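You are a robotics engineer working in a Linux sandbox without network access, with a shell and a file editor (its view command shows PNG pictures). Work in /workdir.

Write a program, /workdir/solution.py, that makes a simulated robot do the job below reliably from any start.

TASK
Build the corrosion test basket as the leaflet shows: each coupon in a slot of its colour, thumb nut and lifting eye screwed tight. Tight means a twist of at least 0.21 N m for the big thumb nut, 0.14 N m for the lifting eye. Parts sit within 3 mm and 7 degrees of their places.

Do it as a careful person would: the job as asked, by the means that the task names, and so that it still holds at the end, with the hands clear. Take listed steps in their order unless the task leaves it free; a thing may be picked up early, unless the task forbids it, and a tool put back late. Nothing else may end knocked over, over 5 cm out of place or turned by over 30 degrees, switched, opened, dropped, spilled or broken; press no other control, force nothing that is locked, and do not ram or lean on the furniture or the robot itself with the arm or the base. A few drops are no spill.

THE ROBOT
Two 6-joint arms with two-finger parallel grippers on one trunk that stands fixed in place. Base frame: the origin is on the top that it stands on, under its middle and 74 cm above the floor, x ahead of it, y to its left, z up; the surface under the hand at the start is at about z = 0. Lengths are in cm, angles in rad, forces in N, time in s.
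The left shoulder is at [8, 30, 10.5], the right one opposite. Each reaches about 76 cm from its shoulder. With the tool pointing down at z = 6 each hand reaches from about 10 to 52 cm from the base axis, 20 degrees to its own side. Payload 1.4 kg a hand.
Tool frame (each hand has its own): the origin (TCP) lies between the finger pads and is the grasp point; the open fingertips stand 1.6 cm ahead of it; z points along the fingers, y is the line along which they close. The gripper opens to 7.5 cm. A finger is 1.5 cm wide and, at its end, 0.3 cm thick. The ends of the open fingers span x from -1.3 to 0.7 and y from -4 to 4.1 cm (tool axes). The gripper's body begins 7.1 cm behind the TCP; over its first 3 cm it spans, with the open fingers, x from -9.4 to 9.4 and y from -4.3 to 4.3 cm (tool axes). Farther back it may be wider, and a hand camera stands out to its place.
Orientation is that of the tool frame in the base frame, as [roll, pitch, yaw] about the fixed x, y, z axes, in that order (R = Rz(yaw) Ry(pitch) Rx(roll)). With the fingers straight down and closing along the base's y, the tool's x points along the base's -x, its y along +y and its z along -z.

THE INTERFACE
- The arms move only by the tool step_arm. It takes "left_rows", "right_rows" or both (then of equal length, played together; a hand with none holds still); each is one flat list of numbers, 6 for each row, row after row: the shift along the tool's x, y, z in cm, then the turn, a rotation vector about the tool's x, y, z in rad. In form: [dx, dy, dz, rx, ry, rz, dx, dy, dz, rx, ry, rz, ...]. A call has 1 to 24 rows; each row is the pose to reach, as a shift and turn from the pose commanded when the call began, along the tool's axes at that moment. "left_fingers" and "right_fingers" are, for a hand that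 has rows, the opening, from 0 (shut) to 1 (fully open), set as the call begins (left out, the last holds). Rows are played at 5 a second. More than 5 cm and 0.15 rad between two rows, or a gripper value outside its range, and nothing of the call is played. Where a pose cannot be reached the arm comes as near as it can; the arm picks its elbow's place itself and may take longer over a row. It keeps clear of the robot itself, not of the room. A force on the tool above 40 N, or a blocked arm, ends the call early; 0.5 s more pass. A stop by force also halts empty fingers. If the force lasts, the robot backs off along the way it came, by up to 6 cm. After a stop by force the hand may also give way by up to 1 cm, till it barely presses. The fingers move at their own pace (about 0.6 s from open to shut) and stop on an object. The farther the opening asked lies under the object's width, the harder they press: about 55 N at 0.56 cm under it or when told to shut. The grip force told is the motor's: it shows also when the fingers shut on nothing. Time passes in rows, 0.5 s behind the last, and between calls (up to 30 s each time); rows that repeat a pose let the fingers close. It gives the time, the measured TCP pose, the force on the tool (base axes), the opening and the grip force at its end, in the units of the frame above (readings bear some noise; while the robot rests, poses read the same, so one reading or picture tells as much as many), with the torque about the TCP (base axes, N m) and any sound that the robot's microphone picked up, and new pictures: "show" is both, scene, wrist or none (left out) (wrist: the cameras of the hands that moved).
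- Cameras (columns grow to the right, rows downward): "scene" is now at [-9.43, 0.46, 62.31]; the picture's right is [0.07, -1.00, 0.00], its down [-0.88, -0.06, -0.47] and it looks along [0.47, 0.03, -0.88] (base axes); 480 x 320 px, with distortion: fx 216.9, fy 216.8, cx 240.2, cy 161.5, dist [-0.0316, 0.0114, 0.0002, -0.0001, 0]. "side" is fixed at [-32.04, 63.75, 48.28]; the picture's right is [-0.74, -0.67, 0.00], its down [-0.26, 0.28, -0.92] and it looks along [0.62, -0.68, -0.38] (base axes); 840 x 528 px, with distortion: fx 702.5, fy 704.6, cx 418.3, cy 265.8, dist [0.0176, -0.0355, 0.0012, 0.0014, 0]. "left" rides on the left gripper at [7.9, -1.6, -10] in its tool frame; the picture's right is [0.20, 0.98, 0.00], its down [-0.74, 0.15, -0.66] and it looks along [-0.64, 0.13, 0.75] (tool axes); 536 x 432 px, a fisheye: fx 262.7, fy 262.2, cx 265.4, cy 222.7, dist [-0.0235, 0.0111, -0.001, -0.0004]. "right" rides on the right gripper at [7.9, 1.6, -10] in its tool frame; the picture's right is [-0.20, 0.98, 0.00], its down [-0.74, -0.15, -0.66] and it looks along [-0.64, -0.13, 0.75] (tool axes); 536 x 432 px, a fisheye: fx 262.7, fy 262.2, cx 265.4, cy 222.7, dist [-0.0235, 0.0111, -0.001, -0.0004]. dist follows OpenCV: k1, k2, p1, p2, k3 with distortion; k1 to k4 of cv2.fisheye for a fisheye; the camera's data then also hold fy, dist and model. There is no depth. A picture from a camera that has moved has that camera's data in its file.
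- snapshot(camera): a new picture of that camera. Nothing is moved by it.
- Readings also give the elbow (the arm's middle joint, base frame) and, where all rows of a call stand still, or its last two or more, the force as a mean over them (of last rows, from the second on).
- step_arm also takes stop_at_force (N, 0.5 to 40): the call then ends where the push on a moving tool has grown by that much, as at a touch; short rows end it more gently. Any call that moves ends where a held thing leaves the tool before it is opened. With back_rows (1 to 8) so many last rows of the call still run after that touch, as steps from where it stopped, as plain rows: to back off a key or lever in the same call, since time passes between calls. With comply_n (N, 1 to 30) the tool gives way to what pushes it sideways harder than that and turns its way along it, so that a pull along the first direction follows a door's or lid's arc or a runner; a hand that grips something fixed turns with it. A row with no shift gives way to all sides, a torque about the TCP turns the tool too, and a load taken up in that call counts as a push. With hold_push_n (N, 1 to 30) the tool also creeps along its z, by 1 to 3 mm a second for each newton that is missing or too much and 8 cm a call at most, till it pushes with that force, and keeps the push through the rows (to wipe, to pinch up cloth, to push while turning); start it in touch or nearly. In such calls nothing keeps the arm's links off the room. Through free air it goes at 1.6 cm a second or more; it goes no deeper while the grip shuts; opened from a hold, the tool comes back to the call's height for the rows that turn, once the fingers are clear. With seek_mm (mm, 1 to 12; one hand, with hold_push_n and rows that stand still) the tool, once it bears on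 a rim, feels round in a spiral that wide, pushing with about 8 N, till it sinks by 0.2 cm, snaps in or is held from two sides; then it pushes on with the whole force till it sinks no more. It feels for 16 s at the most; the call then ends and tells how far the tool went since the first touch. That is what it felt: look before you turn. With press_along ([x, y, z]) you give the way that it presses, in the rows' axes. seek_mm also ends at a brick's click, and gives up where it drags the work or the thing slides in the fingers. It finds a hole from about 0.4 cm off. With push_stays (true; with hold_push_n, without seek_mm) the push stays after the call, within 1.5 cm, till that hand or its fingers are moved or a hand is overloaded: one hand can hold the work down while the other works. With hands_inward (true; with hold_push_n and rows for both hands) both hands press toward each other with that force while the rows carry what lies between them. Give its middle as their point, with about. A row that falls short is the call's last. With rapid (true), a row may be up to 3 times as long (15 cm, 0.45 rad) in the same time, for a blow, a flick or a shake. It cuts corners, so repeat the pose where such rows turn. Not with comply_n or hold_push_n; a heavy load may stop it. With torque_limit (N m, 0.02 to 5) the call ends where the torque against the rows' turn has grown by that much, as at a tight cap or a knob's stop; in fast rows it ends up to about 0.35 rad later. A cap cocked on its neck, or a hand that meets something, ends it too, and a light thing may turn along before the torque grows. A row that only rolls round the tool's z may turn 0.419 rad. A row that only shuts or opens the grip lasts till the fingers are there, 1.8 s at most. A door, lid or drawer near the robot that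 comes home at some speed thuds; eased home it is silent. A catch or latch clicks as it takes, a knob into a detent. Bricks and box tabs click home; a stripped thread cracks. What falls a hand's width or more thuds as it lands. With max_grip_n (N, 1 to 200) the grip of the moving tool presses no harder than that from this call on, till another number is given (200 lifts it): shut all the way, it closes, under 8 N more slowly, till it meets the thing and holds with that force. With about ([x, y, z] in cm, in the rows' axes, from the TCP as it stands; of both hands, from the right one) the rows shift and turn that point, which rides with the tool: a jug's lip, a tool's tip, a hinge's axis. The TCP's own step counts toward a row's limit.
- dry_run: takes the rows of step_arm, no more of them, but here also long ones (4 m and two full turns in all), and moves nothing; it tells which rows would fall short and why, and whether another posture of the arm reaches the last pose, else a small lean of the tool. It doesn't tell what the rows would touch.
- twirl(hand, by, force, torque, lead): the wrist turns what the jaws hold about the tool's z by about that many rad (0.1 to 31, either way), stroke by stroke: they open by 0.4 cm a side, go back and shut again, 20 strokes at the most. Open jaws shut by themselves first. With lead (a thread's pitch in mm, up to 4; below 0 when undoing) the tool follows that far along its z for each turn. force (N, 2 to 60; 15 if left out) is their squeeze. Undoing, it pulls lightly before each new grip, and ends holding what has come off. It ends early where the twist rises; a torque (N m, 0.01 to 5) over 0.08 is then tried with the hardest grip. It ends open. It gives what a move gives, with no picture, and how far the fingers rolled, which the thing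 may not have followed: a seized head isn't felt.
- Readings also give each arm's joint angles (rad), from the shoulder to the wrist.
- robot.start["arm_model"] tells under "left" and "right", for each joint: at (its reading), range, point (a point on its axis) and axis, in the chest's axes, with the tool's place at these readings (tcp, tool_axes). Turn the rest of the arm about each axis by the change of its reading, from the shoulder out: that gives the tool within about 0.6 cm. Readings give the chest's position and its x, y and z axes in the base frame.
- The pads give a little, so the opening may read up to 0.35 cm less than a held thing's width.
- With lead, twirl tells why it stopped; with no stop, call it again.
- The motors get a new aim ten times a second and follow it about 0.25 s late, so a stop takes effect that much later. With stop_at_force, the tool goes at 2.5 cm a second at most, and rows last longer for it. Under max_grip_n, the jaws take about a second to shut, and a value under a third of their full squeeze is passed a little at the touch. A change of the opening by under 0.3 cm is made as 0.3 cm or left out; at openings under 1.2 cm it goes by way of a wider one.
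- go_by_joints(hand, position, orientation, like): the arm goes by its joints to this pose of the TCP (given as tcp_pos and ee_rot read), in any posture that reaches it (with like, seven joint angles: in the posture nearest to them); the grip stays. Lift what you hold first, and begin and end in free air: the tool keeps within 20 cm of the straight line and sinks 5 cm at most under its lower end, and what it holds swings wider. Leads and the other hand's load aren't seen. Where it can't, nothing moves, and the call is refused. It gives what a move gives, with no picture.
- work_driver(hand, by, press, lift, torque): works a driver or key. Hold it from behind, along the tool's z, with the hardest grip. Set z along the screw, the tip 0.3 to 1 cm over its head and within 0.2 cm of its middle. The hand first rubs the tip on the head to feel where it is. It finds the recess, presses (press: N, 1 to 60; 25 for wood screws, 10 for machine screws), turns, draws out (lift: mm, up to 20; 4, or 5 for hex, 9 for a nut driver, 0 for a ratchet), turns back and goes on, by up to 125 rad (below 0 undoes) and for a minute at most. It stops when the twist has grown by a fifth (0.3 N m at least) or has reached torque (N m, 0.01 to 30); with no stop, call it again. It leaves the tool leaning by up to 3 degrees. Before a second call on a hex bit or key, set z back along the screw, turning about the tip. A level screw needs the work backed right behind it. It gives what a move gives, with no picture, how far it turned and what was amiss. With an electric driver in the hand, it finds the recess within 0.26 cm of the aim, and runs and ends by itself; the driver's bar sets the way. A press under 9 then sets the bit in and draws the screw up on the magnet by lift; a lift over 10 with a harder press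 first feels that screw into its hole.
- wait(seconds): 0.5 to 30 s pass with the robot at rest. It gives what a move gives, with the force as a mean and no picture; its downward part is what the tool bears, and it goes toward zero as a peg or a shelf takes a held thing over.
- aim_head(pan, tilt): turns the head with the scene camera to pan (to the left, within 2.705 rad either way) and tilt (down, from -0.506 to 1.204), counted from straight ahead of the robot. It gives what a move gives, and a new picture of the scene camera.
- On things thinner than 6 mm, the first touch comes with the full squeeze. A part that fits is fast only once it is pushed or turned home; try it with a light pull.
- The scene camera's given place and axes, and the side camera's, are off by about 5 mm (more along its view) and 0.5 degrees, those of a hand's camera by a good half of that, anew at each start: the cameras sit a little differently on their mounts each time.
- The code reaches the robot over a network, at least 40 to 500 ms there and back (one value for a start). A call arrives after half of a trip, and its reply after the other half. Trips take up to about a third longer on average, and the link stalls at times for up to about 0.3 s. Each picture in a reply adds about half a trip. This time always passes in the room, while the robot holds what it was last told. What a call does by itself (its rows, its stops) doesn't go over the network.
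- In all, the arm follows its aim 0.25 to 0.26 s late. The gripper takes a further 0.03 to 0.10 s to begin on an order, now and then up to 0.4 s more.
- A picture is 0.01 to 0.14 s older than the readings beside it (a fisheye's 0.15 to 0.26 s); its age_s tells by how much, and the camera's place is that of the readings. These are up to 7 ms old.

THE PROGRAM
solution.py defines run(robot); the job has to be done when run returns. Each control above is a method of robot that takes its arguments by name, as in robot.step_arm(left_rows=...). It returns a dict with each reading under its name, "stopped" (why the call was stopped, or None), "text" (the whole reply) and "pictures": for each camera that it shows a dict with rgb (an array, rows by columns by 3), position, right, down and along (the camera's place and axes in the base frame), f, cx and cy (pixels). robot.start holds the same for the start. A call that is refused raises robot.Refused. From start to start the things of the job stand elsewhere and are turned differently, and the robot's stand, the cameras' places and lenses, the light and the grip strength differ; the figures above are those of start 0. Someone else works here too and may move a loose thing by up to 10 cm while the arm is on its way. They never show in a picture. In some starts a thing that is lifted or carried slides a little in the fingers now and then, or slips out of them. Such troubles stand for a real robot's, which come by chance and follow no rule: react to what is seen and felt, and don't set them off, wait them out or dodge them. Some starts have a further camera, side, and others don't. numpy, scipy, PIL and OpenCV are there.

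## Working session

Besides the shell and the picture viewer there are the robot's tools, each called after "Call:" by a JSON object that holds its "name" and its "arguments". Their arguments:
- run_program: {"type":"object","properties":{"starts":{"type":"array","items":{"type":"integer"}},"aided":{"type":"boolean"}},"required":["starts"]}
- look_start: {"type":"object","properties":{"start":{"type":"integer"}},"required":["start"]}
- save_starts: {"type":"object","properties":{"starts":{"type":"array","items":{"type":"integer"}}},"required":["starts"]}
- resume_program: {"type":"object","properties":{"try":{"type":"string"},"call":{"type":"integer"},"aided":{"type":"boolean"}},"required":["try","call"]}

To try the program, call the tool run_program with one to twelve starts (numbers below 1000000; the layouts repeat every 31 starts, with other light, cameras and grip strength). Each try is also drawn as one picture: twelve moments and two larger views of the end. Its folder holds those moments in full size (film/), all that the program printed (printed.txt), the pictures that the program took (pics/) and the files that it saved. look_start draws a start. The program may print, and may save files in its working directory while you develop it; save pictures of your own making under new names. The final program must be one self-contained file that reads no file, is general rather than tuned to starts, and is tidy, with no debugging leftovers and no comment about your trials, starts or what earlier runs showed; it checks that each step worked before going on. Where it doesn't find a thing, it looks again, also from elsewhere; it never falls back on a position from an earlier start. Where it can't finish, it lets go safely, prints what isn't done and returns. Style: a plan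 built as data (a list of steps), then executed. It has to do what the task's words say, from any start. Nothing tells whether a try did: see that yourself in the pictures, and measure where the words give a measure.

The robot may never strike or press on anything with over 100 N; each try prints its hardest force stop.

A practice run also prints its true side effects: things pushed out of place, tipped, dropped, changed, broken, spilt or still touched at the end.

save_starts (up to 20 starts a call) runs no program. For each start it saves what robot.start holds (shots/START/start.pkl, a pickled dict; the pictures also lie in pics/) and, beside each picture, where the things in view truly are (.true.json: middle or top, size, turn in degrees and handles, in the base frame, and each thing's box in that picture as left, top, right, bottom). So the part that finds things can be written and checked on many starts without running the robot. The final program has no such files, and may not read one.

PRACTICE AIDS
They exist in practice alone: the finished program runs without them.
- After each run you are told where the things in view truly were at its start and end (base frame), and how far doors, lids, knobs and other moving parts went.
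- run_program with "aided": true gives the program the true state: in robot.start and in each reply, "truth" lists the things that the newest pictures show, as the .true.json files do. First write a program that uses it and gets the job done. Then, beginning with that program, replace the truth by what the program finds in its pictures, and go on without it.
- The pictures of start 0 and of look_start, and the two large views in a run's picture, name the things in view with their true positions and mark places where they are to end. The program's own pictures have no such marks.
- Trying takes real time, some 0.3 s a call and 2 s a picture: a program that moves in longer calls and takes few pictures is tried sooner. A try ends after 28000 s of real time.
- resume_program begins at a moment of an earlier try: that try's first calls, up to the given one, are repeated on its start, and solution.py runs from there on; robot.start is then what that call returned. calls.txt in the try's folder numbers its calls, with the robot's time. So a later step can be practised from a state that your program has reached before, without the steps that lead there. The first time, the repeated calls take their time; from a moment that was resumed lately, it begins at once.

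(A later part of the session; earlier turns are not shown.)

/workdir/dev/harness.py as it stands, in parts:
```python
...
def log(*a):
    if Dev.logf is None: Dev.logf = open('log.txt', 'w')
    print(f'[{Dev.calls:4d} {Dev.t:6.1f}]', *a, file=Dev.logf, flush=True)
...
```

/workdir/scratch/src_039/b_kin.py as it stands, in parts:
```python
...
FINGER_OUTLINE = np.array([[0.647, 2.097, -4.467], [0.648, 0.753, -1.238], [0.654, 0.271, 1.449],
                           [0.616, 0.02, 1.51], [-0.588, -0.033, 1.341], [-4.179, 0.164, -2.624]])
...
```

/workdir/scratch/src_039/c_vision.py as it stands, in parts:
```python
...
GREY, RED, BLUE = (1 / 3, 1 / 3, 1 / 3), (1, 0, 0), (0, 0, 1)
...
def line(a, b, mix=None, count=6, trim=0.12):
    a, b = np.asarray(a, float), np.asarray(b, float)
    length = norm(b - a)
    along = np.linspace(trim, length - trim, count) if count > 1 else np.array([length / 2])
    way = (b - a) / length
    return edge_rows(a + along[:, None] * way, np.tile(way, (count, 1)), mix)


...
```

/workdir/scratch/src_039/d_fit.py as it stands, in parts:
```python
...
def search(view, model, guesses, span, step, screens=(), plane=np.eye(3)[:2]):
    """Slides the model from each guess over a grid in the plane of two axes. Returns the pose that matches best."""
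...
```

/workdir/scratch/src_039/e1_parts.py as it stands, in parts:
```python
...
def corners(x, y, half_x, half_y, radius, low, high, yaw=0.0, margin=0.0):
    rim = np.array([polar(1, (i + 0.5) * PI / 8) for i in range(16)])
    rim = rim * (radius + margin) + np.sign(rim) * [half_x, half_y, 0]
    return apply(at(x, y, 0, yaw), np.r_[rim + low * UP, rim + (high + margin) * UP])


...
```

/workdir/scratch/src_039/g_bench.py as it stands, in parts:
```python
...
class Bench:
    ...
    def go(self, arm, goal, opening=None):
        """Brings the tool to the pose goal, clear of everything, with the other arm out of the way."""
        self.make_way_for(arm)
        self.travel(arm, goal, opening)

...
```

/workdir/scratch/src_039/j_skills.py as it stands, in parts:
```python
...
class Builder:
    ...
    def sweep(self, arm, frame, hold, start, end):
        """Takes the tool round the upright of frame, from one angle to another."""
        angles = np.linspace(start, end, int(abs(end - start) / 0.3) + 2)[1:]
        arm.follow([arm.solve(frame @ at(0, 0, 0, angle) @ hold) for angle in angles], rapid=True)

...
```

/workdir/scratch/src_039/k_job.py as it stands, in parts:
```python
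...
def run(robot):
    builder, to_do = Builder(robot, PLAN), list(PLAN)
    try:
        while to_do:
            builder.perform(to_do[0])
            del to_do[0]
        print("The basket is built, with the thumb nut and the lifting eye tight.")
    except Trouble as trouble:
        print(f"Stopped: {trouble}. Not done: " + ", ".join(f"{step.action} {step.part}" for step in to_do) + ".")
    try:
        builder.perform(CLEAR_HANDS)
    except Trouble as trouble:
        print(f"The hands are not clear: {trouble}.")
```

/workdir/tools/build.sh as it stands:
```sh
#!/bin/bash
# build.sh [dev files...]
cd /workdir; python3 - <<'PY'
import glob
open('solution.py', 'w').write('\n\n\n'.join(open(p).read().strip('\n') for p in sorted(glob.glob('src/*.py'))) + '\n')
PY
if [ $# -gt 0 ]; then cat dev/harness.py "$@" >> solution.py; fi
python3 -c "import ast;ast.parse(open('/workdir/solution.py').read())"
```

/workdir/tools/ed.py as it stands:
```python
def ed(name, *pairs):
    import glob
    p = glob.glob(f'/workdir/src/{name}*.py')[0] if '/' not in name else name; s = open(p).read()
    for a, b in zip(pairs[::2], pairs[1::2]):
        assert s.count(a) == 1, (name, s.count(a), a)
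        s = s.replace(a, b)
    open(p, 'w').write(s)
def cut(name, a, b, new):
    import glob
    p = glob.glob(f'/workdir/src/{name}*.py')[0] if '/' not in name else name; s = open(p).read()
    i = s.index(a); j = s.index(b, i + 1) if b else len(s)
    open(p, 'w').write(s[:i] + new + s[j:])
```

```bash
cd /workdir && cat src/c_vision.py src/d_fit.py src/e2_survey.py src/e3_fallen.py
```

```text
# ---------------------------------------------------------------- pictures

GREY, RED, BLUE = (1 / 3, 1 / 3, 1 / 3), (1, 0, 0), (0, 0, 1)


class View:
    """A picture with its lens and the camera's pose in the base frame."""

    def __init__(self, picture):
        self.rgb = np.asarray(picture["rgb"], np.float32)
        self.focal = np.array([picture["f"], picture.get("fy", picture["f"])])
        self.centre = np.array([picture["cx"], picture["cy"]])
        self.fisheye = picture.get("model") == "fisheye"
        self.k = np.array(picture.get("dist", [0] * 5), float)
        self.pose = np.eye(4)
        axes = np.stack([picture[name] for name in ("right", "down", "along")], 1)
        self.pose[:3, :3] = Rotation.from_matrix(axes).as_matrix()
        self.pose[:3, 3] = picture["position"]

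    def pixels(self, points):
        """Pixels of points given in the camera's axes."""
        xy, z, k = points[..., :2], points[..., 2], self.k
        r = np.maximum(np.linalg.norm(xy, axis=-1), 1e-9)
        if self.fisheye:
            a = np.arctan2(r, z)
            a2 = a * a
            bent = a * (1 + a2 * (k[0] + a2 * (k[1] + a2 * (k[2] + a2 * k[3]))))
        else:
            a = np.minimum(r / np.maximum(z, 1e-3), 3)
            bent = a * (1 + a * a * (k[0] + a * a * k[1]))
        return xy * (bent / r)[..., None] * self.focal + self.centre

    def project(self, points):
        return self.pixels(apply(inv(self.pose), points))

    def inside(self, uv, border=3):
        rows, cols = self.rgb.shape[:2]
        ok = (uv[..., 0] > border) & (uv[..., 0] < cols - 1 - border)
        ok &= (uv[..., 1] > border) & (uv[..., 1] < rows - 1 - border)
        if self.fisheye:
            ok &= np.linalg.norm(uv - self.centre, axis=-1) < 1.02 * self.focal[0] - border
        return ok

    def sample(self, uv):
        uv = uv.astype(np.float32)
        flat = uv if uv.ndim == 3 else uv[None]
        got = cv2.remap(self.rgb, flat[..., 0], flat[..., 1], cv2.INTER_CUBIC, borderMode=cv2.BORDER_REPLICATE)
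        return got if uv.ndim == 3 else got[0]


# An edge is a row: its point, its direction (the shape lies to the left, as the camera sees it),
# the colour mix in which the shape is the brighter side, and 1 where either side may be brighter.

def edge_rows(points, directions, mix):
    either = mix is None
    return np.c_[points, directions, np.tile([*(GREY if either else mix), either], (len(points), 1))]


def dark(mix):
    return tuple(-m for m in mix)


def ring(centre, radius, mix=None, count=24, span=(0, 2 * PI)):
    a = span[0] + (np.arange(count) + 0.5) / count * (span[1] - span[0])
    c, s, o = np.cos(a), np.sin(a), np.zeros(count)
    return edge_rows(np.asarray(centre) + radius * np.c_[c, s, o], np.c_[-s, c, o], mix)


def line(a, b, mix=None, count=6, trim=0.12):
    a, b = np.asarray(a, float), np.asarray(b, float)
    length = norm(b - a)
    along = np.linspace(trim, length - trim, count) if count > 1 else np.array([length / 2])
    way = (b - a) / length
    return edge_rows(a + along[:, None] * way, np.tile(way, (count, 1)), mix)


def flanks(eye, centre, radius, low, high, mix=None, count=8):
    """The two outlines of an upright cylinder seen from eye."""
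    to_eye = eye[:2] - centre[:2]
    if norm(to_eye) < 1.3 * radius:
        return np.zeros((0, 10))
    facing, half = np.arctan2(to_eye[1], to_eye[0]), np.arccos(radius / norm(to_eye))
    right, left = (np.r_[centre[:2], 0] + polar(radius, facing + s * half) for s in (1, -1))
    return np.r_[line(right + low * UP, right + high * UP, mix, count),
                 line(left + high * UP, left + low * UP, mix, count)]


def near_arc(eye, centre, radius, mix=None, count=16, share=0.9, far=False):
    """The part of a level circle that faces the eye (or faces away)."""
    to_eye = eye[:2] - np.asarray(centre)[:2]
    if norm(to_eye) < 1.15 * radius:
        return ring(centre, radius, mix, count) if far else np.zeros((0, 10))
    facing, half = np.arctan2(to_eye[1], to_eye[0]), np.arccos(radius / norm(to_eye))
    if far:
        facing, half = facing + PI, PI - half
    return ring(centre, radius, mix, count, (facing - share * half, facing + share * half))


def placed(T, edges):
    out = edges.copy()
    out[:, :3] = apply(T, edges[:, :3])
    out[:, 3:6] = edges[:, 3:6] @ T[:3, :3].T
    return out


# A solid is convex: rows (normal, offset) of the planes that bound it.

def prism(radius, low, high, x=0.0, y=0.0, sides=16):
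    normals = np.array([polar(1, 2 * PI * i / sides) for i in range(sides)])
    return np.r_[np.c_[normals, normals @ [x, y, 0] + radius], [[0, 0, 1, high], [0, 0, -1, -low]]]


def block(low, high):
    return np.r_[np.c_[np.eye(3), high], np.c_[-np.eye(3), -np.asarray(low, float)]]


def solid_at(T, solid):
    normals = solid[:, :3] @ T[:3, :3].T
    return np.c_[normals, solid[:, 3] + normals @ T[:3, 3]]


def hidden(eye, points, solids, margin):
    """Which points lie behind one of the solids, each grown by margin."""
    rays, out = points - eye, np.zeros(len(points), bool)
    for solid in solids:
        slope = rays @ solid[:, :3].T
        slope[np.abs(slope) < 1e-9] = 1e-9
        hit = (solid[:, 3] + margin - solid[:, :3] @ eye) / slope
        enter = np.where(slope < 0, hit, 0).max(1)
        leave = np.where(slope > 0, hit, 1).min(1)
        out |= np.maximum(enter, 0) < np.minimum(leave, 1)
    return out


GLOW = 0.13  # pixels by which the bright side of an edge spreads
SLOPE_KERNEL = np.array([[-0.03, -0.14, -0.33, -0.30, 0, 0.30, 0.33, 0.14, 0.03]], np.float32)


def find_edges(view, edges, reach):
    """Looks across each edge (in camera axes) for a step in the picture.

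    Returns the edge's pixel, its outward normal, the step's offset along that normal, and the step's height."""
    uv = view.pixels(edges[:, :3])
    along = view.pixels(edges[:, :3] + 0.01 * edges[:, 3:6]) - uv
    along /= np.maximum(np.linalg.norm(along, axis=1, keepdims=True), 1e-9)
    normal = np.c_[-along[:, 1], along[:, 0]]
    offsets = np.arange(-np.ceil(reach) - 2.5, np.ceil(reach) + 2.6, 0.5)
    across = uv[:, None] + offsets[:, None] * normal[:, None]
    colours = sum(view.sample(across + side * along[:, None]) for side in (-0.8, 0, 0.8)) / 3
    slopes = -cv2.filter2D(colours, -1, SLOPE_KERNEL, borderType=cv2.BORDER_REPLICATE)
    height = np.where(edges[:, 9:] > 0, np.sqrt((slopes ** 2).mean(2)), np.einsum("nkc,nc->nk", slopes, edges[:, 6:9]))
    left, middle, right = height[:, :-2], height[:, 1:-1], height[:, 2:]
    offsets = offsets[1:-1]
    merit = np.where((middle >= left) & (middle > right) & (np.abs(offsets) <= reach), np.maximum(middle, 0), 0)
    merit = np.sqrt(merit) * np.exp(-0.5 * (offsets / reach) ** 2)
    rows, best = np.arange(len(uv)), merit.argmax(1)
    a, b, c = left[rows, best], middle[rows, best], right[rows, best]
    offset = offsets[best] + 0.25 * np.clip((c - a) / np.maximum(2 * b - a - c, 1e-6), -1, 1)
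    offset -= GLOW * np.sign(slopes[rows, best + 1].sum(1))
    return uv, normal, offset, np.where((merit[rows, best] > 0) & view.inside(uv), b, 0)


def visible_edges(view, model, T, screens):
    """The model's edges at pose T that no screen (a solid in the base frame) hides, in the model's own axes."""
    edges = model(apply(inv(T), view.pose[:3, 3]))
    points = apply(T, edges[:, :3])
    return edges[view.inside(view.project(points)) & ~hidden(view.pose[:3, 3], points, screens, 0.12)]


def search(view, model, guesses, span, step, screens=(), plane=np.eye(3)[:2]):
    """Slides the model from each guess over a grid in the plane of two axes. Returns the pose that matches best."""
    smooth = cv2.GaussianBlur(view.rgb, (0, 0), 1.3)
    slope_u, slope_v = (cv2.Sobel(smooth, -1, *order, scale=1 / 8) for order in ((1, 0), (0, 1)))
    grid = np.arange(-round(span / step), round(span / step) + 1) * step
    shifts = np.array([(x, y) for x in grid for y in grid if np.hypot(x, y) <= span + step / 2]) @ plane
    to_camera, best = inv(view.pose), (guesses[0], 0.0)
    for guess in guesses:
        edges = placed(to_camera @ guess, visible_edges(view, model, guess, screens))
        if len(edges) < 8:
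            continue
        points = edges[:, :3] + (shifts @ to_camera[:3, :3].T)[:, None]
        uv = view.pixels(points)
        along = view.pixels(edges[:, :3] + 0.01 * edges[:, 3:6]) - view.pixels(edges[:, :3])
        along /= np.maximum(np.linalg.norm(along, axis=1, keepdims=True), 1e-9)
        u, v = uv[..., 0].astype(np.float32), uv[..., 1].astype(np.float32)
        du, dv = cv2.remap(slope_u, u, v, cv2.INTER_LINEAR), cv2.remap(slope_v, u, v, cv2.INTER_LINEAR)
        inward = du * along[:, 1:] - dv * along[:, :1]
        askew = np.sqrt(((du * along[:, :1] + dv * along[:, 1:]) ** 2).mean(2))
        height = np.where(edges[:, 9] > 0, np.sqrt((inward ** 2).mean(2)), (inward * edges[:, 6:9]).sum(2))
        score = (height / (np.abs(height) + 2 * askew + 3) * view.inside(uv)).sum(1)
        if score.max() > best[1]:
            best = moved(guess, shifts[score.argmax()]), score.max()
    return best[0]


class Fit:
    """A model's pose after fitting, how well the picture fixes it, and the share of its edges that were found."""

    def __init__(self, T, information, share, count):
        self.pose, self.information, self.share, self.count = T, information, share, count


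def fit(view, model, guess, spread, screens=(), reaches=(4, 3, 2, 1.5, 1.5), least_step=5.0, prior=None):
    """Moves the model onto the picture's edges; spread is how far it may lie off the prior, in its own axes."""
    T, to_camera = guess, inv(view.pose)
    prior = guess if prior is None else prior
    stiffness = np.diag(1 / np.square(spread))
    for reach in reaches:
        edges = visible_edges(view, model, T, screens)
        if len(edges) < 6:
            return Fit(T, np.zeros((6, 6)), 0.0, 0)
        uv, normal, offset, height = find_edges(view, placed(to_camera @ T, edges), reach)
        nudged = [apply(to_camera @ T @ pose(d[:3], d[3:]), edges[:, :3]) for d in np.eye(6) * 1e-4]
        J = np.stack([((view.pixels(p) - uv) * normal).sum(1) for p in nudged], 1) / 1e-4
        trust = np.where(height > least_step, height / (height + 3 * least_step), 0) / 0.35 ** 2
        pull = stiffness @ twist(inv(T) @ prior)
        d, scale = np.zeros(6), reach / 2
        for _ in range(5):
            weight = trust / (1 + ((offset - J @ d) / scale) ** 2) ** 2
            information = J.T @ (weight[:, None] * J)
            d = np.linalg.solve(information + stiffness, J.T @ (weight * offset) + pull)
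            scale = max(0.85 * scale, reach / 3)
        T = T @ pose(d[:3], d[3:])
    found = (trust > 0) & (np.abs(offset - J @ d) < 0.6)
    return Fit(T, information, float(found.mean()), int(found.sum()))


# ---------------------------------------------------------------- finding things by their colours
# A colour is told by its brightness, redness and greenness, as logarithms and relative to the bench top.

PALETTE = {"bench": (0, 0, 0), "shade": (-0.4, 0, 0), "white": (0.55, 0.42, 0.22), "grey": (0.15, 0.31, 0.13),
           "dark": (-0.6, 0.33, 0.15), "blue": (-0.42, -0.5, -0.29), "purple": (-0.32, 0.35, -0.21),
           "warm": (0.1, 0.9, 0.45)}
# The height at which a thing shows its colours, its radius there, and the least share of each group of colours.
LOOKS = {
    "rack": (1.8, 5.4, [(0.6, "purple")]),
    "carrier": (1.8, 5.4, [(0.5, "white"), (0.08, "warm"), (0.9, "white", "warm", "grey", "dark")]),
    "foot": (1.5, 5.7, [(0.92, "white")]),
    "keeper": (0.8, 5.4, [(0.9, "grey")]),
    "sleeve": (2.0, 1.0, [(0.8, "blue")]),
    "nut": (0.8, 1.5, [(0.9, "dark")]),
    "eye": (1.0, 1.9, [(0.55, "white", "grey")]),
}
BACKGROUND = ("bench", "shade", "purple")
BUILT_ON = [(0.95, "white", "grey", "warm", "dark", "blue")]
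CELL, MAP_CORNER = 0.4, np.array([-10.0, -60.0])
MAP = np.stack(np.meshgrid(*[MAP_CORNER[i] + CELL * np.arange(n) for i, n in enumerate((200, 320))], indexing="ij"), -1)
IN_REACH = (np.abs(MAP - [28, 0]) < [34, 50]).all(2) & (np.abs(MAP[..., 1]) < 30 + MAP[..., 0])


def disc(radius):
    reach = np.arange(-int(radius / CELL), int(radius / CELL) + 1) * CELL
    return (np.hypot(*np.meshgrid(reach, reach)) <= radius).astype(np.uint8)


def cells_of(points):
    index = np.rint((np.asarray(points)[..., :2] - MAP_CORNER) / CELL).astype(int)
    return tuple(np.clip(index[..., i], 0, MAP.shape[i] - 1) for i in range(2))


class Survey:
    """A view with each pixel put to a colour of the palette, or marked as part of a known thing."""

    NAMES = list(PALETTE) + ["known"]

    def __init__(self, view):
        self.view = view
        logs = np.log(cv2.GaussianBlur(view.rgb, (0, 0), 0.5) + 4)
        rows, cols, inside = self.pixels_of(0.0)
        top = logs[rows, cols][inside]
        blueness = top[:, 2] - top[:, 0]
        bench = np.median(top[blueness > np.percentile(blueness, 97) - 0.15], 0)
        red, green, blue = np.moveaxis(logs - bench, -1, 0)
        tones = np.stack([green, red - blue, green - blue], -1)
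        misfit = (((tones[:, :, None] - list(PALETTE.values())) * [0.55, 1, 1.3]) ** 2).sum(-1)
        self.colours = misfit.argmin(-1).astype(np.uint8)

    def pixels_of(self, height):
        uv = self.view.project(np.dstack([MAP, np.full(MAP.shape[:2], height)]))
        rows, cols = (np.clip(np.rint(uv[..., 1 - i]).astype(int), 0, self.view.rgb.shape[i] - 1) for i in range(2))
        return rows, cols, self.view.inside(uv)

    def among(self, names):
        return np.isin(np.arange(len(self.NAMES)), [self.NAMES.index(name) for name in names])[self.colours]

    def cover(self, points, but=()):
        """Marks the pixels that the hull of these points covers, but for those of some colours."""
        if (apply(inv(self.view.pose), points)[:, 2] > 0).all():
            hull = cv2.convexHull(np.rint(self.view.project(points)).astype(np.int32))
            inside = cv2.fillConvexPoly(np.zeros_like(self.colours), hull, 1) > 0
            self.colours[inside & ~self.among(but)] = self.NAMES.index("known")

    def explain(self, blocks, margin=0.7, but=()):
        for row in blocks:
            self.cover(corners(*row, margin), but)

    def ignore_wide(self, point, width):
        """Marks whatever is neither bench nor rack, and would be wider than this at the distance of the point."""
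        radius = width / 2 * self.view.focal[0] / norm(point - self.view.pose[:3, 3])
        solid = ~self.among((*BACKGROUND, "known"))
        cores = cv2.distanceTransform(solid.astype(np.uint8), cv2.DIST_L2, 5) > radius
        near = cv2.distanceTransform((~cores).astype(np.uint8), cv2.DIST_L2, 5) < 1.6 * radius
        self.colours[near & solid] = self.NAMES.index("known")

    def mask(self, height, *names):
        """The map's cells that show one of these colours."""
        rows, cols, inside = self.pixels_of(height)
        return self.among(names)[rows, cols] & inside

    def share(self, height, radius, *names):
        kernel = disc(radius).astype(np.float32)
        return cv2.filter2D(self.mask(height, *names).astype(np.float32), -1, kernel / kernel.sum())

    def likeness(self, kind, top):
        """How much each cell looks like a thing of this kind, built on up to top, with bare bench around it."""
        height, radius, groups = (top, 5.4, BUILT_ON) if top else LOOKS[kind]
        unknown = np.maximum(1 - self.share(height, radius, "known"), 0.3)
        within = np.prod([np.minimum(self.share(level, radius, *names) / unknown / least, 1)
                          for least, *names in groups for level in {height, LOOKS[kind][0]}], 0)
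        within *= 0.3 + 0.7 * unknown
        middle = self.share(height, radius + 0.5, *{name for _, *names in groups for name in names})
        if kind == "rack":
            return within * middle
        inner, outer = disc(radius + 1.0).sum(), disc(radius + 2.6).sum()
        bare = [self.share(height, radius + more, "bench", "shade", "blue")
                + 0.65 * self.share(height, radius + more, "known") for more in (1.0, 2.6)]
        around = (bare[1] * outer - bare[0] * inner) / (outer - inner)
        return within * (0.7 + 0.3 * middle) * np.clip((around - 0.4) / 0.5, 0.2, 1)

    def candidates(self, kind, top=None, count=4):
        """Places where a thing of this kind may stand, the likeliest first, with their likeness."""
        likeness, found = self.likeness(kind, top) * IN_REACH, []
        while len(found) < count and likeness.max() > 0.1:
            cell = np.unravel_index(likeness.argmax(), likeness.shape)
            found.append((self.rack_at(MAP[cell]) if kind == "rack" else at(*MAP[cell]), likeness[cell]))
            likeness[np.linalg.norm(MAP - MAP[cell], axis=2) < 2 * LOOKS[kind][1] + 1] = 0
        return found

    def rack_at(self, xy):
        purple = cv2.morphologyEx(self.mask(1.8, "purple").astype(np.uint8), cv2.MORPH_OPEN, disc(0.5))
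        patches = cv2.connectedComponents(cv2.morphologyEx(purple, cv2.MORPH_CLOSE, disc(2.0)))[1]
        points = MAP[(patches == patches[cells_of(xy)]) & (purple > 0)]
        middle, (length, width), degrees = cv2.minAreaRect(np.r_[points, [xy]].astype(np.float32))
        return at(*middle, 0, wrap(degrees * DEG + (PI / 2 if width > length else 0), PI))

    def is_bare(self, xy):
        return self.share(0.8, 1.2, "bench", "shade")[cells_of(xy)] > 0.95

    def clutter(self):
        """Each cell's distance from whatever stands on the bench, ahead of the robot, and is not known."""
        taken = self.mask(0.0, *self.NAMES[2:-1]) & (MAP[..., 0] > 16)
        taken = cv2.morphologyEx(taken.astype(np.uint8), cv2.MORPH_OPEN, disc(0.9))
        return CELL * cv2.distanceTransform(1 - taken, cv2.DIST_L2, 5)



# ---------------------------------------------------------------- finding a small part, however it lies

COLOURS = {"rack": set(), "sleeve": {"blue"}, "coupon": {"warm", "dark"}, "nut": {"dark"},
           "carrier": {"white", "warm", "dark"},
           **{kind: {"white", "grey"} for kind in ("foot", "keeper", "guard", "washer", "eye")}}


def skin(kind, count=300):
    """Points spread over a part's surface, and normals as long as the area that each stands for."""
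    hulls = [ConvexHull(corners(*row)) for row in KINDS[kind][1]]
    triangles = np.concatenate([hull.points[hull.simplices] for hull in hulls])
    normals = np.concatenate([hull.equations[:, :3] for hull in hulls])
    areas = np.linalg.norm(np.cross(triangles[:, 1] - triangles[:, 0], triangles[:, 2] - triangles[:, 0]), axis=1) / 2
    chosen = np.searchsorted(np.cumsum(areas), (np.arange(count) + 0.5) / count * areas.sum())
    shares = np.random.default_rng(0).dirichlet((1, 1, 1), count)
    return (shares[..., None] * triangles[chosen]).sum(1), normals[chosen] * areas.sum() / count


def patches(survey, kind, near, earlier=None):
    """Places that show about as much of a part's colours as the part would; those near a given place first."""
    mask = survey.mask(1.0, *COLOURS[kind])
    if earlier:
        mask &= ~earlier.mask(1.0, *COLOURS[kind])
    mask = cv2.morphologyEx(mask.astype(np.uint8), cv2.MORPH_OPEN, np.ones((2, 2)))
    _, _, stats, middles = cv2.connectedComponentsWithStats(mask)
    ratios = stats[1:, cv2.CC_STAT_AREA] * CELL ** 2 / (np.linalg.norm(skin(kind)[1], axis=1).sum() / 3)
    places = MAP_CORNER + CELL * middles[1:, ::-1]
    likeness = np.minimum(ratios, 2 / ratios).clip(0, 1) / (1 + np.linalg.norm(places - near[:2], axis=1) / 25)
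    return [places[i] for i in np.argsort(-likeness) if likeness[i] > 0.08]


class Silhouettes:
    """Finds the pose in which a part covers most of its own colours, and least of others, in a few surveys."""

    def __init__(self, kind, surveys):
        self.kind, self.random = kind, np.random.default_rng(0)
        self.points, self.normals = skin(kind)
        worth = np.array([(name in COLOURS[kind]) - (name in BACKGROUND) for name in Survey.NAMES], np.float32)
        self.pictures = [(survey.view, cv2.GaussianBlur(worth[survey.colours], (0, 0), 0.8)) for survey in surveys]

    def match(self, places, every=1):
        """For each place, the solid angle of the part's colours less that of others, and the whole solid angle."""
        poses, net, whole = lain(self.kind, places), 0.0, 0.0
        for view, worth in self.pictures:
            T = inv(view.pose) @ poses
            axes = np.swapaxes(T[:, :3, :3], 1, 2)
            points = self.points[::every] @ axes + T[:, None, :3, 3]
            facing = np.maximum(-(self.normals[::every] @ axes * points).sum(2), 0)
            angles = facing / np.linalg.norm(points, axis=2) ** 3
            uv = view.pixels(points).astype(np.float32)
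            net += (angles * cv2.remap(worth, uv[..., 0], uv[..., 1], cv2.INTER_LINEAR)).sum(1)
            whole += angles.sum(1)
        return net, whole

    def climb(self, places, spread):
        """Breeds the best of these places with ever smaller changes. Returns the best one and its match."""
        for round_number in range(14):
            best = places[np.argsort(-self.match(places, 3 if round_number < 7 else 1)[0])[:25]]
            changes = self.random.normal(size=(175, 6)) * spread * 0.8 ** round_number
            places = np.r_[best, np.repeat(best, 7, 0) + changes]
        return best[0], *np.ravel(self.match(best[:1]))

    def find(self, xy, tops, span):
        """The part's pose within span of xy, resting on one of the tops or leaning, and how well it matches there."""
        scatter = lambda place, spread: place + self.random.uniform(-1, 1, (1500, 6)) * spread
        level, options = np.array([0.4, 0.4, 0, 0.2, 0, 0]), []
        for top in tops:
            for height, tilt, roll in RESTS[self.kind]:
                place = self.climb(scatter([*xy, top + height, 0, tilt, roll], [span, span, 0, PI, 0, 0]), level)[0]
                options += [self.climb(scatter(place + [0, 0, 0, half, 0, 0], level)[:200], level / 2)
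                            for half in (0, PI)]
        place, net, whole = max(options, key=lambda option: option[1])
        if self.kind in ("coupon", "guard") and len(self.pictures) > 1:
            free = np.array([1, 1, 1, 0.5, 0.5, 0.5 * (self.kind == "coupon")])
            places = np.r_[scatter(place, 2 * free), scatter([*xy, 3, 0, 1, 0], [2, 2, 2, PI, 0.7, PI * free[5]])]
            leaning = self.climb(places, 0.4 * free)
            lowest = apply(lain(self.kind, leaning[0]), self.points)[:, 2].min()
            if leaning[1] > 1.2 * net and -0.8 < lowest < max(tops) + 0.8:
                place, net, whole = leaning
        return lain(self.kind, place), net / whole
```

```bash
cd /workdir && cat src/e1_parts.py; python3 scratch/unused.py
```

```text
# ---------------------------------------------------------------- the parts
# Each part has its origin in the middle of its underside, z up.

REDDER, BLUER, PALER = (0.7, -0.7, 0), (-0.7, 0, 0.7), (1.2, 0, -0.9)
AXIS = np.zeros(3)
ROD_TOP = 14.8
SLOT_RADIUS, HOLE_RADIUS, PIN = 3.6, 4.6, polar(4.2, -PI / 2)
HOLE_ANGLES = (90 * DEG, 210 * DEG, 330 * DEG)
EYE_RING = 3.06


def finger_edges(gap):
    edges = []
    for side in (1, -1):
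        corners = (FINGER_OUTLINE + [0, gap / 2, 0]) * [1, side, 1]
        for i, (count, trim) in enumerate(((8, 0.4), (7, 0.3), (1, 0), (3, 0.25), (10, 0.4))):
            edges.append(line(corners[i], corners[i + 1], None, count, trim))
    return np.concatenate(edges)


def hand_solids(gap):
    hulls = [ConvexHull((np.array(piece) + [0, gap / 2, 0]) * [1, side, 1]).equations * [1, 1, 1, -1]
             for piece in FINGER_PIECES for side in (1, -1)]
    return hulls + [block((-10, -6, -20), (1.2, 6, -6.6))]


def unhidden(eye, edges, *solids):
    edges = np.concatenate(edges)
    return edges[~hidden(eye, edges[:, :3], solids, 0.0)]


def rod_edges(eye):
    return np.r_[flanks(eye, AXIS, 0.4, 1.8, 11.5, None, 16), flanks(eye, AXIS, 0.365, 12.0, ROD_TOP - 0.1, None, 10),
                 near_arc(eye, (0, 0, ROD_TOP), 0.34, None, 4, 0.55, far=True)]


def foot_edges(eye):
    pin = [flanks(eye, PIN, 0.28, 1.5, 3.0, REDDER, 4), near_arc(eye, PIN + 1.5 * UP, 0.28, REDDER, 3, 0.6),
           near_arc(eye, PIN + 3.0 * UP, 0.26, REDDER, 4, 0.6, far=True)]
    plate = unhidden(eye, [ring((0, 0, 1.5), 5.985, RED, 60)] + pin, prism(0.55, 1.6, ROD_TOP))
    return np.r_[plate, rod_edges(eye)]


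def carrier_marks():
    z, inner, outer, half = 1.82, 2.446, 4.76, 0.73
    mark = np.concatenate(
        [line((inner, -half, z), (outer, -half, z), dark(BLUE)), line((outer, half, z), (inner, half, z), dark(BLUE))]
        + [line((x, a, z), (x, b, z), dark(BLUE), 1) for x, a, b in
           ((outer, -half, -0.3), (outer, 0.3, half), (inner, half, 0.3), (inner, -0.3, -half))])
    return np.concatenate([placed(at(0, 0, 0, i * PI / 3), mark) for i in range(6)]
                          + [ring(polar(HOLE_RADIUS, a, z), 0.894, dark(GREY), 16) for a in HOLE_ANGLES]
                          + [ring(PIN + z * UP, 0.755, REDDER, 20), ring((0, 0, 1.8), 5.6, RED, 48)])


CARRIER_MARKS = carrier_marks()


def carrier_edges(eye):
    return np.r_[unhidden(eye, [CARRIER_MARKS], prism(1.3, 1.8, 3.65)), ring((0, 0, 3.6), 0.45, dark(GREY), 12)]


def keeper_edges(eye):
    """From low down it is not seen against the bench, and its holes do not show."""
    low = eye[2] < 0.6 * norm(eye[:2])
    plate = [ring((0, 0, 0.8), 5.6, None if low else RED, 48)]
    if low:
        hub = [flanks(eye, AXIS, 1.19, 0.9, 2.4, None, 8), near_arc(eye, 0.8 * UP, 1.19, None, 12)]
    else:
        plate += [ring(polar(HOLE_RADIUS, a, 0.8), 0.4, dark(GREY), 12) for a in HOLE_ANGLES]
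        hub = [ring((0, 0, 2.4), 0.45, dark(GREY), 12), near_arc(eye, (0, 0, 2.4), 1.19, GREY, 6)]
    return np.concatenate([unhidden(eye, plate, prism(1.3, 0.8, 2.45))] + hub)


def tube_edges(eye, radius, height, mix, bore):
    if eye[2] < 0:
        return placed(end_for_end(height), tube_edges(apply(end_for_end(height), eye), radius, height, mix, bore))
    side = np.r_[flanks(eye, AXIS, radius, 0, height, mix, max(1, int(2.5 * height))),
                 near_arc(eye, 0.04 * UP, radius, mix, 10)]
    if eye[2] < height:
        return np.r_[side, near_arc(eye, height * UP, radius, dark(mix), 10)]
    return np.r_[side, near_arc(eye, height * UP, radius, mix, 14, far=True),
                 near_arc(eye, height * UP, radius, GREY, 10), ring(height * UP, bore, dark(GREY), 10)]


def sleeve_edges(eye):
    return tube_edges(eye, 0.89, 3.98, BLUER, 0.47)


def nut_edges(eye):
    return tube_edges(eye, 1.57, 1.29, dark(BLUE), 0.425)


def washer_edges(eye):
    return np.r_[ring(0.5 * UP, 1.24, GREY, 24), ring(0.5 * UP, 0.5, dark(GREY), 12)]


def guard_edges(eye):
    return np.r_[flanks(eye, AXIS, 0.5, 0.15, 7.0, None, 14), near_arc(eye, 0.05 * UP, 0.45, None, 5, 0.6),
                 near_arc(eye, 7.05 * UP, 0.5, GREY, 5), near_arc(eye, 8.05 * UP, 0.15, None, 1, 0.1, far=True)]


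def lying_guard_edges(eye):
    """The lit part of a guard rod that lies, with the tip that tells one end from the other."""
    side, below = np.cross(UP, eye) / norm(eye[:2]), eye[2] < 0
    profile = ((0.25, 7.3), (0.23, 7.75), (0.08, 8.2), (-0.08, 8.2), (-0.23, 7.75), (-0.25, 7.3))
    tip = [r * side + z * UP for r, z in profile]
    return np.concatenate([flanks(eye, AXIS, 0.43, 0.15, 7.0, GREY, 12),
                           near_arc(eye, AXIS, 0.43, dark(GREY) if below else GREY, 6, 0.6, far=below)]
                          + [line(a, b, GREY, 2, 0.05) for a, b in zip(tip, tip[1:])])


def coupon_edges(eye):
    """The edges of the coupon's outline."""
    half, centre = np.array([0.99, 0.145, 3.5]), 3.5 * UP
    facing = lambda axis, sign: sign * (eye - centre)[axis] > half[axis]
    edges = []
    for along, a, b in ((0, 1, 2), (1, 2, 0), (2, 0, 1)):
        for sa in (1, -1):
            for sb in (1, -1):
                if facing(a, sa) != facing(b, sb):
                    middle, run = centre.copy(), np.eye(3)[along] * half[along]
                    middle[[a, b]] += sa * half[a], sb * half[b]
                    edges.append(line(middle - run, middle + run, None, (8, 6, 14)[along], (0.2, 0.1, 0.2)[along]))
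    return np.concatenate(edges)


def eye_edges(eye, shade=0.0):
    """The outlines of the collar and of the ring, a hoop of round bar in the xz plane, less a rim of shade."""
    a = np.arange(28) * 2 * PI / 28
    radial, along = np.c_[np.cos(a), 0 * a, np.sin(a)], np.c_[-np.sin(a), 0 * a, np.cos(a)]
    core = EYE_RING * UP + 1.235 * radial
    outward = np.cross(along, eye - core)
    outward *= (0.37 - shade) / np.linalg.norm(outward, axis=1, keepdims=True)
    hoop = np.r_[edge_rows(core + outward, along, PALER), edge_rows(core - outward, -along, PALER)]
    face = block((-1.5, -0.35, 1.6), (1.5, 0.35, 2.4))
    radius = 1.045 - shade
    collar = [flanks(eye, AXIS, radius, 0, 1.6, PALER, 6), near_arc(eye, AXIS, radius, PALER, 10, far=eye[2] < 0)]
    if eye[2] < -2:
        collar += [near_arc(eye, AXIS, radius, dark(GREY), 8, 0.6), ring(AXIS, 0.45, dark(GREY), 10)]
    for edges in collar[1:]:
        edges[:, 3:6] *= np.sign(eye[2])
    return np.r_[unhidden(eye, [hoop], prism(1.2, -0.1, 1.95)), unhidden(eye, collar, face)]


def rack_edges(eye):
    corners = [(-12.8, -5.5, 1.8), (12.8, -5.5, 1.8), (12.8, 5.5, 1.8), (-12.8, 5.5, 1.8)]
    return np.concatenate([line(corners[i], corners[(i + 1) % 4], RED, count, 0.4)
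                           for i, count in enumerate((40, 20, 40, 20))])


def cylinder(radius, low, high, x=0.0, y=0.0):
    """A block of a part's shape: middle x and y, half length, half width, corner radius, bottom and top."""
    return x, y, 0, 0, radius, low, high


def slab(half_length, half_width, low, high):
    return 0, 0, half_length, half_width, 0, low, high


KINDS = {
    "foot": (foot_edges, [cylinder(6, 0, 1.5), cylinder(0.3, 1.5, 3, *PIN[:2]), cylinder(0.4, 1.5, ROD_TOP)]),
    "carrier": (carrier_edges, [cylinder(5.6, 0, 1.8), cylinder(1.2, 1.8, 3.6)]),
    "sleeve": (sleeve_edges, [cylinder(0.9, 0, 4)]),
    "coupon": (coupon_edges, [slab(1, 0.15, 0, 7)]),
    "guard": (guard_edges, [cylinder(0.5, 0, 7.1), cylinder(0.3, 7.1, 8.1)]),
    "keeper": (keeper_edges, [cylinder(5.6, 0, 0.8), cylinder(1.2, 0.8, 2.4)]),
    "washer": (washer_edges, [cylinder(1.25, 0, 0.5)]),
    "nut": (nut_edges, [cylinder(1.6, 0, 1.3)]),
    "eye": (eye_edges, [cylinder(1.05, 0, 1.8), slab(1.55, 0.35, 1.8, 4.6)]),
    "rack": (rack_edges, [slab(12.8, 5.5, 0, 1.8)]),
}
LYING_EDGES = {"guard": lying_guard_edges, "eye": lambda eye: eye_edges(eye, 0.045)}
# How a part can rest on a level top: the height of its middle, the tilt of its axis, and its roll about that axis.
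RESTS = {
    "sleeve": [(2.0, 0, 0), (0.9, PI / 2, 0)],
    "coupon": [(0.15, PI / 2, 0), (1.0, PI / 2, PI / 2)],
    "guard": [(0.5, PI / 2, 0), (4.05, 0, 0)],
    "washer": [(0.25, 0, 0)],
    "nut": [(0.65, 0, 0)],
    "eye": [(0.89, 103 * DEG, 0)],
}
REVERSIBLE = ("sleeve", "coupon")


def lain(kind, places):
    """The pose of a part whose middle, yaw, tilt and roll are given, or a stack of such poses."""
    places = np.asarray(places, float)
    T = np.zeros(places.shape[:-1] + (4, 4))
    T[..., :3, :3], T[..., 3, 3] = Rotation.from_euler("ZXZ", places[..., 3:]).as_matrix(), 1
    T[..., :3, 3] = places[..., :3] - KINDS[kind][1][-1][-1] / 2 * T[..., :3, 2]
    return T


def at_rest(kind, T):
    """The poses in which a part can rest on the bench at the place T, the usual one first."""
    return [T @ lain(kind, (0, 0, height, 0, tilt, roll)) for height, tilt, roll in RESTS.get(kind, ())] or [T]


def corners(x, y, half_x, half_y, radius, low, high, yaw=0.0, margin=0.0):
    rim = np.array([polar(1, (i + 0.5) * PI / 8) for i in range(16)])
    rim = rim * (radius + margin) + np.sign(rim) * [half_x, half_y, 0]
    return apply(at(x, y, 0, yaw), np.r_[rim + low * UP, rim + (high + margin) * UP])


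def distances(points, blocks):
    """Distance from each point to each block; a block's row is followed by its yaw."""
    x, y, half_x, half_y, radius, low, high, yaw = blocks.T
    dx, dy, z = points[..., 0, None] - x, points[..., 1, None] - y, points[..., 2, None]
    u, v = np.abs(dx * np.cos(yaw) + dy * np.sin(yaw)) - half_x, np.abs(dy * np.cos(yaw) - dx * np.sin(yaw)) - half_y
    level = np.hypot(np.maximum(u, 0), np.maximum(v, 0)) + np.minimum(np.maximum(u, v), 0) - radius
    upright = np.maximum(low - z, z - high)
    return np.hypot(np.maximum(level, 0), np.maximum(upright, 0)) + np.minimum(np.maximum(level, upright), 0)


class Thing:
    """A part or the rack. Its pose is kept relative to what bears it: another thing, a hand, or the bench (None).

    posture is the way it rests on the bench: its pose relative to the place under its middle.
    origin and target, each a relative pose and a bearer, tell where a hand took it and is to put it."""

    def __init__(self, name, kind, local, bearer=None):
        self.name, self.kind, self.local, self.bearer = name, kind, local, bearer
        self.edges, self.shape = KINDS[kind]
        self.sighted, self.posture, self.mishaps = False, np.eye(4), 0
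        self.origin = self.target = None

    @property
    def held(self):
        return self.bearer is not None and not isinstance(self.bearer, Thing)

    @property
    def pose(self):
        return self.local if self.bearer is None else self.bearer.pose @ self.local

    @property
    def grounded(self):
        """Its pose without the error in the height at which it was seen on the bench."""
        return self.pose if self.bearer else moved(self.pose, -(self.pose @ inv(self.posture))[2, 3] * UP)

    @property
    def middle(self):
        return apply(self.pose, (self.shape[-1][-1] if self.kind != "foot" else 2) / 2 * UP)

    @property
    def lying(self):
        return tilt_of(self.pose) > 0.3

    @property
    def root(self):
        return self.bearer.root if isinstance(self.bearer, Thing) else self

    def height_over(self, seat):
        return apply(inv(seat), self.pose[:3, 3])[2]

    def reverse(self):
        """Takes its other end for its top."""
        turn = end_for_end(self.shape[-1][-1])
        self.local, self.posture = self.local @ turn, self.posture @ turn

    def solids(self, T):
        return [solid_at(T, prism(r, low, high, x, y) if r else block((-hx, -hy, low), (hx, hy, high)))
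                for x, y, hx, hy, r, low, high in self.shape]

    def blocks(self):
        T = self.pose
        if self.lying:
            balls = self.balls()
            return [(*cylinder(r, z - r, z + r, x, y), 0)
                    for (x, y, z), r in zip(apply(T, balls[:, :3]), 1.2 * balls[:, 3])]
        return [(*apply(T, (x, y, 0))[:2], hx, hy, r, low + T[2, 3], high + T[2, 3], yaw_of(T))
                for x, y, hx, hy, r, low, high in self.shape]

    def balls(self):
        """Balls along the rims of its blocks, in its own axes."""
        balls = []
        for x, y, hx, hy, r, low, high in self.shape:
            size = min(max(hy, r), (high - low) / 2, 0.9)
            count = 1 if r <= size else int(4 * r) + 2
            ends = [(hx - size, 0, 0), (size - hx, 0, 0)]
            plan = [polar(r - size, 2 * PI * i / count) for i in range(count)] if r else ends
            for z in np.linspace(low + size, high - size, int((high - low - 2 * size) / 1.2 + 1.8)):
                balls += [(x + px, y + py, z, size) for px, py, _ in plan]
        return np.array(balls)


unused def _P
unused def load_state
unused def truth_line
unused attr __getstate__
unused attr __setstate__
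unused def reducer_override
unused def persistent_load
unused local washer_edges eye
unused local rack_edges eye
unused local note s
unused local persistent_id s
unused local __getattr__ s
unused local reducer_override s
unused local persistent_id s
unused local persistent_load s
```

```bash
cd /workdir && python3 - <<'EOF'
import glob,re
for d in sorted(glob.glob('runs/039_start*')):
    L=open(d+'/log.txt',errors='ignore').read().split('\n'); cur=None; out={}
    for l in L:
        m=re.search(r'\] screw <screw (\w+)',l)
        if m: cur=m.group(1); out[cur]=[]
        m=re.search(r'=sweep.* M (\S+) tw (\S+)',l)
        if m and cur: out[cur].append((float(m.group(1)),float(m.group(2))))
    for k,v in out.items(): print(d[-3:],k,len(v),'free',round(sorted(x[1] for x in v)[len(v)//2],2),'last',' '.join(f'{x[1]:.2f}' for x in v[-8:]))
EOF
```

```text
151 nut 88 free 0.02 last 0.01 0.01 0.04 0.07 -0.05 0.28 0.33 0.50
151 eye 60 free 0.02 last 0.05 0.02 0.03 -0.00 0.12 0.21 0.21 0.41
158 nut 87 free 0.04 last 0.03 -0.00 0.04 -0.00 0.07 -0.03 0.36 0.41
158 eye 65 free 0.04 last 0.03 0.07 0.13 0.22 0.18 0.23 0.28 0.32
159 nut 87 free 0.03 last 0.03 0.07 0.02 0.05 0.09 -0.01 0.33 0.47
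159 eye 63 free 0.05 last 0.00 0.07 0.07 0.04 0.05 0.04 0.21 0.40
160 nut 88 free 0.03 last 0.02 0.04 0.10 0.06 -0.02 0.24 0.36 0.40
160 eye 60 free 0.02 last 0.02 0.02 0.03 0.00 -0.02 0.10 0.21 0.32
161 nut 88 free 0.02 last 0.01 0.05 -0.01 0.05 -0.05 0.23 0.38 0.37
161 eye 60 free -0.0 last -0.00 0.01 0.04 -0.03 0.00 0.25 -0.05 0.43
162 nut 87 free 0.02 last -0.02 0.02 -0.00 -0.02 0.00 -0.04 0.28 0.38
162 eye 64 free 0.01 last 0.17 0.22 0.13 0.33 0.25 -0.08 0.21 0.52
163 nut 88 free 0.04 last 0.05 0.06 0.06 0.05 -0.01 0.24 0.34 0.43
163 eye 64 free 0.04 last 0.02 0.07 0.06 -0.04 0.17 0.23 0.22 0.36
164 nut 87 free -0.0 last 0.01 0.01 -0.02 -0.00 0.08 -0.04 0.32 0.46
164 eye 59 free 0.0 last 0.01 0.01 -0.00 0.01 -0.06 0.02 0.20 0.36
165 nut 90 free 0.03 last 0.04 0.15 -0.02 0.16 0.19 0.27 0.31 0.47
165 eye 59 free -0.01 last -0.02 0.01 0.01 -0.01 -0.07 0.10 0.23 0.30
166 nut 91 free 0.02 last 0.15 -0.02 0.14 0.23 0.31 0.30 0.34 0.45
166 eye 59 free 0.02 last -0.01 0.02 0.02 0.02 -0.02 0.03 0.25 0.36
167 nut 88 free 0.04 last 0.08 0.05 0.02 0.02 -0.05 0.27 0.34 0.38
167 eye 60 free 0.01 last 0.04 0.04 0.02 0.03 0.03 0.18 -0.08 0.38
168 nut 87 free -0.0 last 0.00 0.04 0.02 0.01 0.04 -0.05 0.27 0.39
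168 eye 62 free 0.0 last 0.00 -0.08 0.08 0.17 0.24 0.29 0.20 0.38
```

```bash
cd /workdir && PYTHONPATH=tools python3 - <<'EOF'
from ed import *
ed('e1_', '''        corners = (FINGER_OUTLINE + [0, gap / 2, 0]) * [1, side, 1]''', '''        outline = (FINGER_OUTLINE + [0, gap / 2, 0]) * [1, side, 1]''',
'line(corners[i], corners[i + 1], None, count, trim)', 'line(outline[i], outline[i + 1], None, count, trim)',
'    corners = [(-12.8, -5.5, 1.8)', '    outline = [(-12.8, -5.5, 1.8)',
'line(corners[i], corners[(i + 1) % 4], RED', 'line(outline[i], outline[(i + 1) % 4], RED')
ed('k_', '''    except Trouble as trouble:
        print(f"Stopped''', '''    except Exception as trouble:  # Whatever it is, the hands still have to let go.
        print(f"Stopped''')
EOF
cat dev/slip.py dev/r4.py
```

```text
# ---- simulated slips: Dev.slips maps a part's name to the number of commands after the grip at which it is let go
Dev.slips = {}; Dev.fuse = None
_play = Arm.play
def _play_slip(self, commands, opening=None, **options):
    if Dev.fuse is not None and Dev.fuse[0] is self and opening is None:
        commands = np.array(commands)
        if len(commands) > Dev.fuse[1]:
            k, Dev.fuse = Dev.fuse[1], None
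            if k: _play(self, commands[:k], **options)
            try: _play(self, np.r_[commands[k:k + 2]], self.gap + 0.45)
            except Trouble: pass
            _play(self, [self.aim] * 3, 0)
            self.aim_known = True
            log('SIMULATED SLIP at', self.pose[:3, 3])
            raise Trouble('simulated slip')
        Dev.fuse[1] -= len(commands)
    return _play(self, commands, opening, **options)
Arm.play = _play_slip
_fits = Handle.fits
def _fits_slip(self, gap):
    f = sys._getframe(1)
    if f.f_code.co_name == 'pick' and f.f_locals['thing'].name in Dev.slips and _fits(self, gap):
        Dev.fuse = [f.f_locals['arm'], Dev.slips.pop(f.f_locals['thing'].name)]
    return _fits(self, gap)
Handle.fits = _fits_slip
def go_on(robot, b, first):
    for step in PLAN[first:]:
        try:
            save_state(b, f'{PLAN.index(step)} {step.action} {step.part}')
            b.perform(step)
        except Exception as e:
            log(traceback.format_exc()); print('FAIL', step.action, step.part, repr(e))
            if not isinstance(e, Trouble) or b.bench.held() or step.part.split()[0] not in ('coupon', 'guard', 'washer'): break
    else:
        b.perform(CLEAR_HANDS); save_state(b, 'end')
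        e = evaluate(robot); log('EVAL', e); print(e)
    print('t', Dev.t, 'calls', Dev.calls)
def run(robot):
    rng = np.random.default_rng(int(abs(robot.start['left_tcp_pos'][0]) * 1000 + robot.start['right_tcp_pos'][2] * 100))
    names = ['sleeve', *[f'coupon {i + 1}' for i in rng.choice(6, 2, replace=False)], f'guard rod {rng.integers(1, 4)}', 'washer', 'nut', 'eye']
    Dev.slips = {n: int(rng.integers(7, 17)) for n in names}; print(Dev.slips)
    robot = Wrapped(robot); go_on(robot, Builder(robot, PLAN), 0)
```

```bash
cd /workdir && tools/build.sh dev/trace.py dev/r1.py
```

```text
(no output)
```

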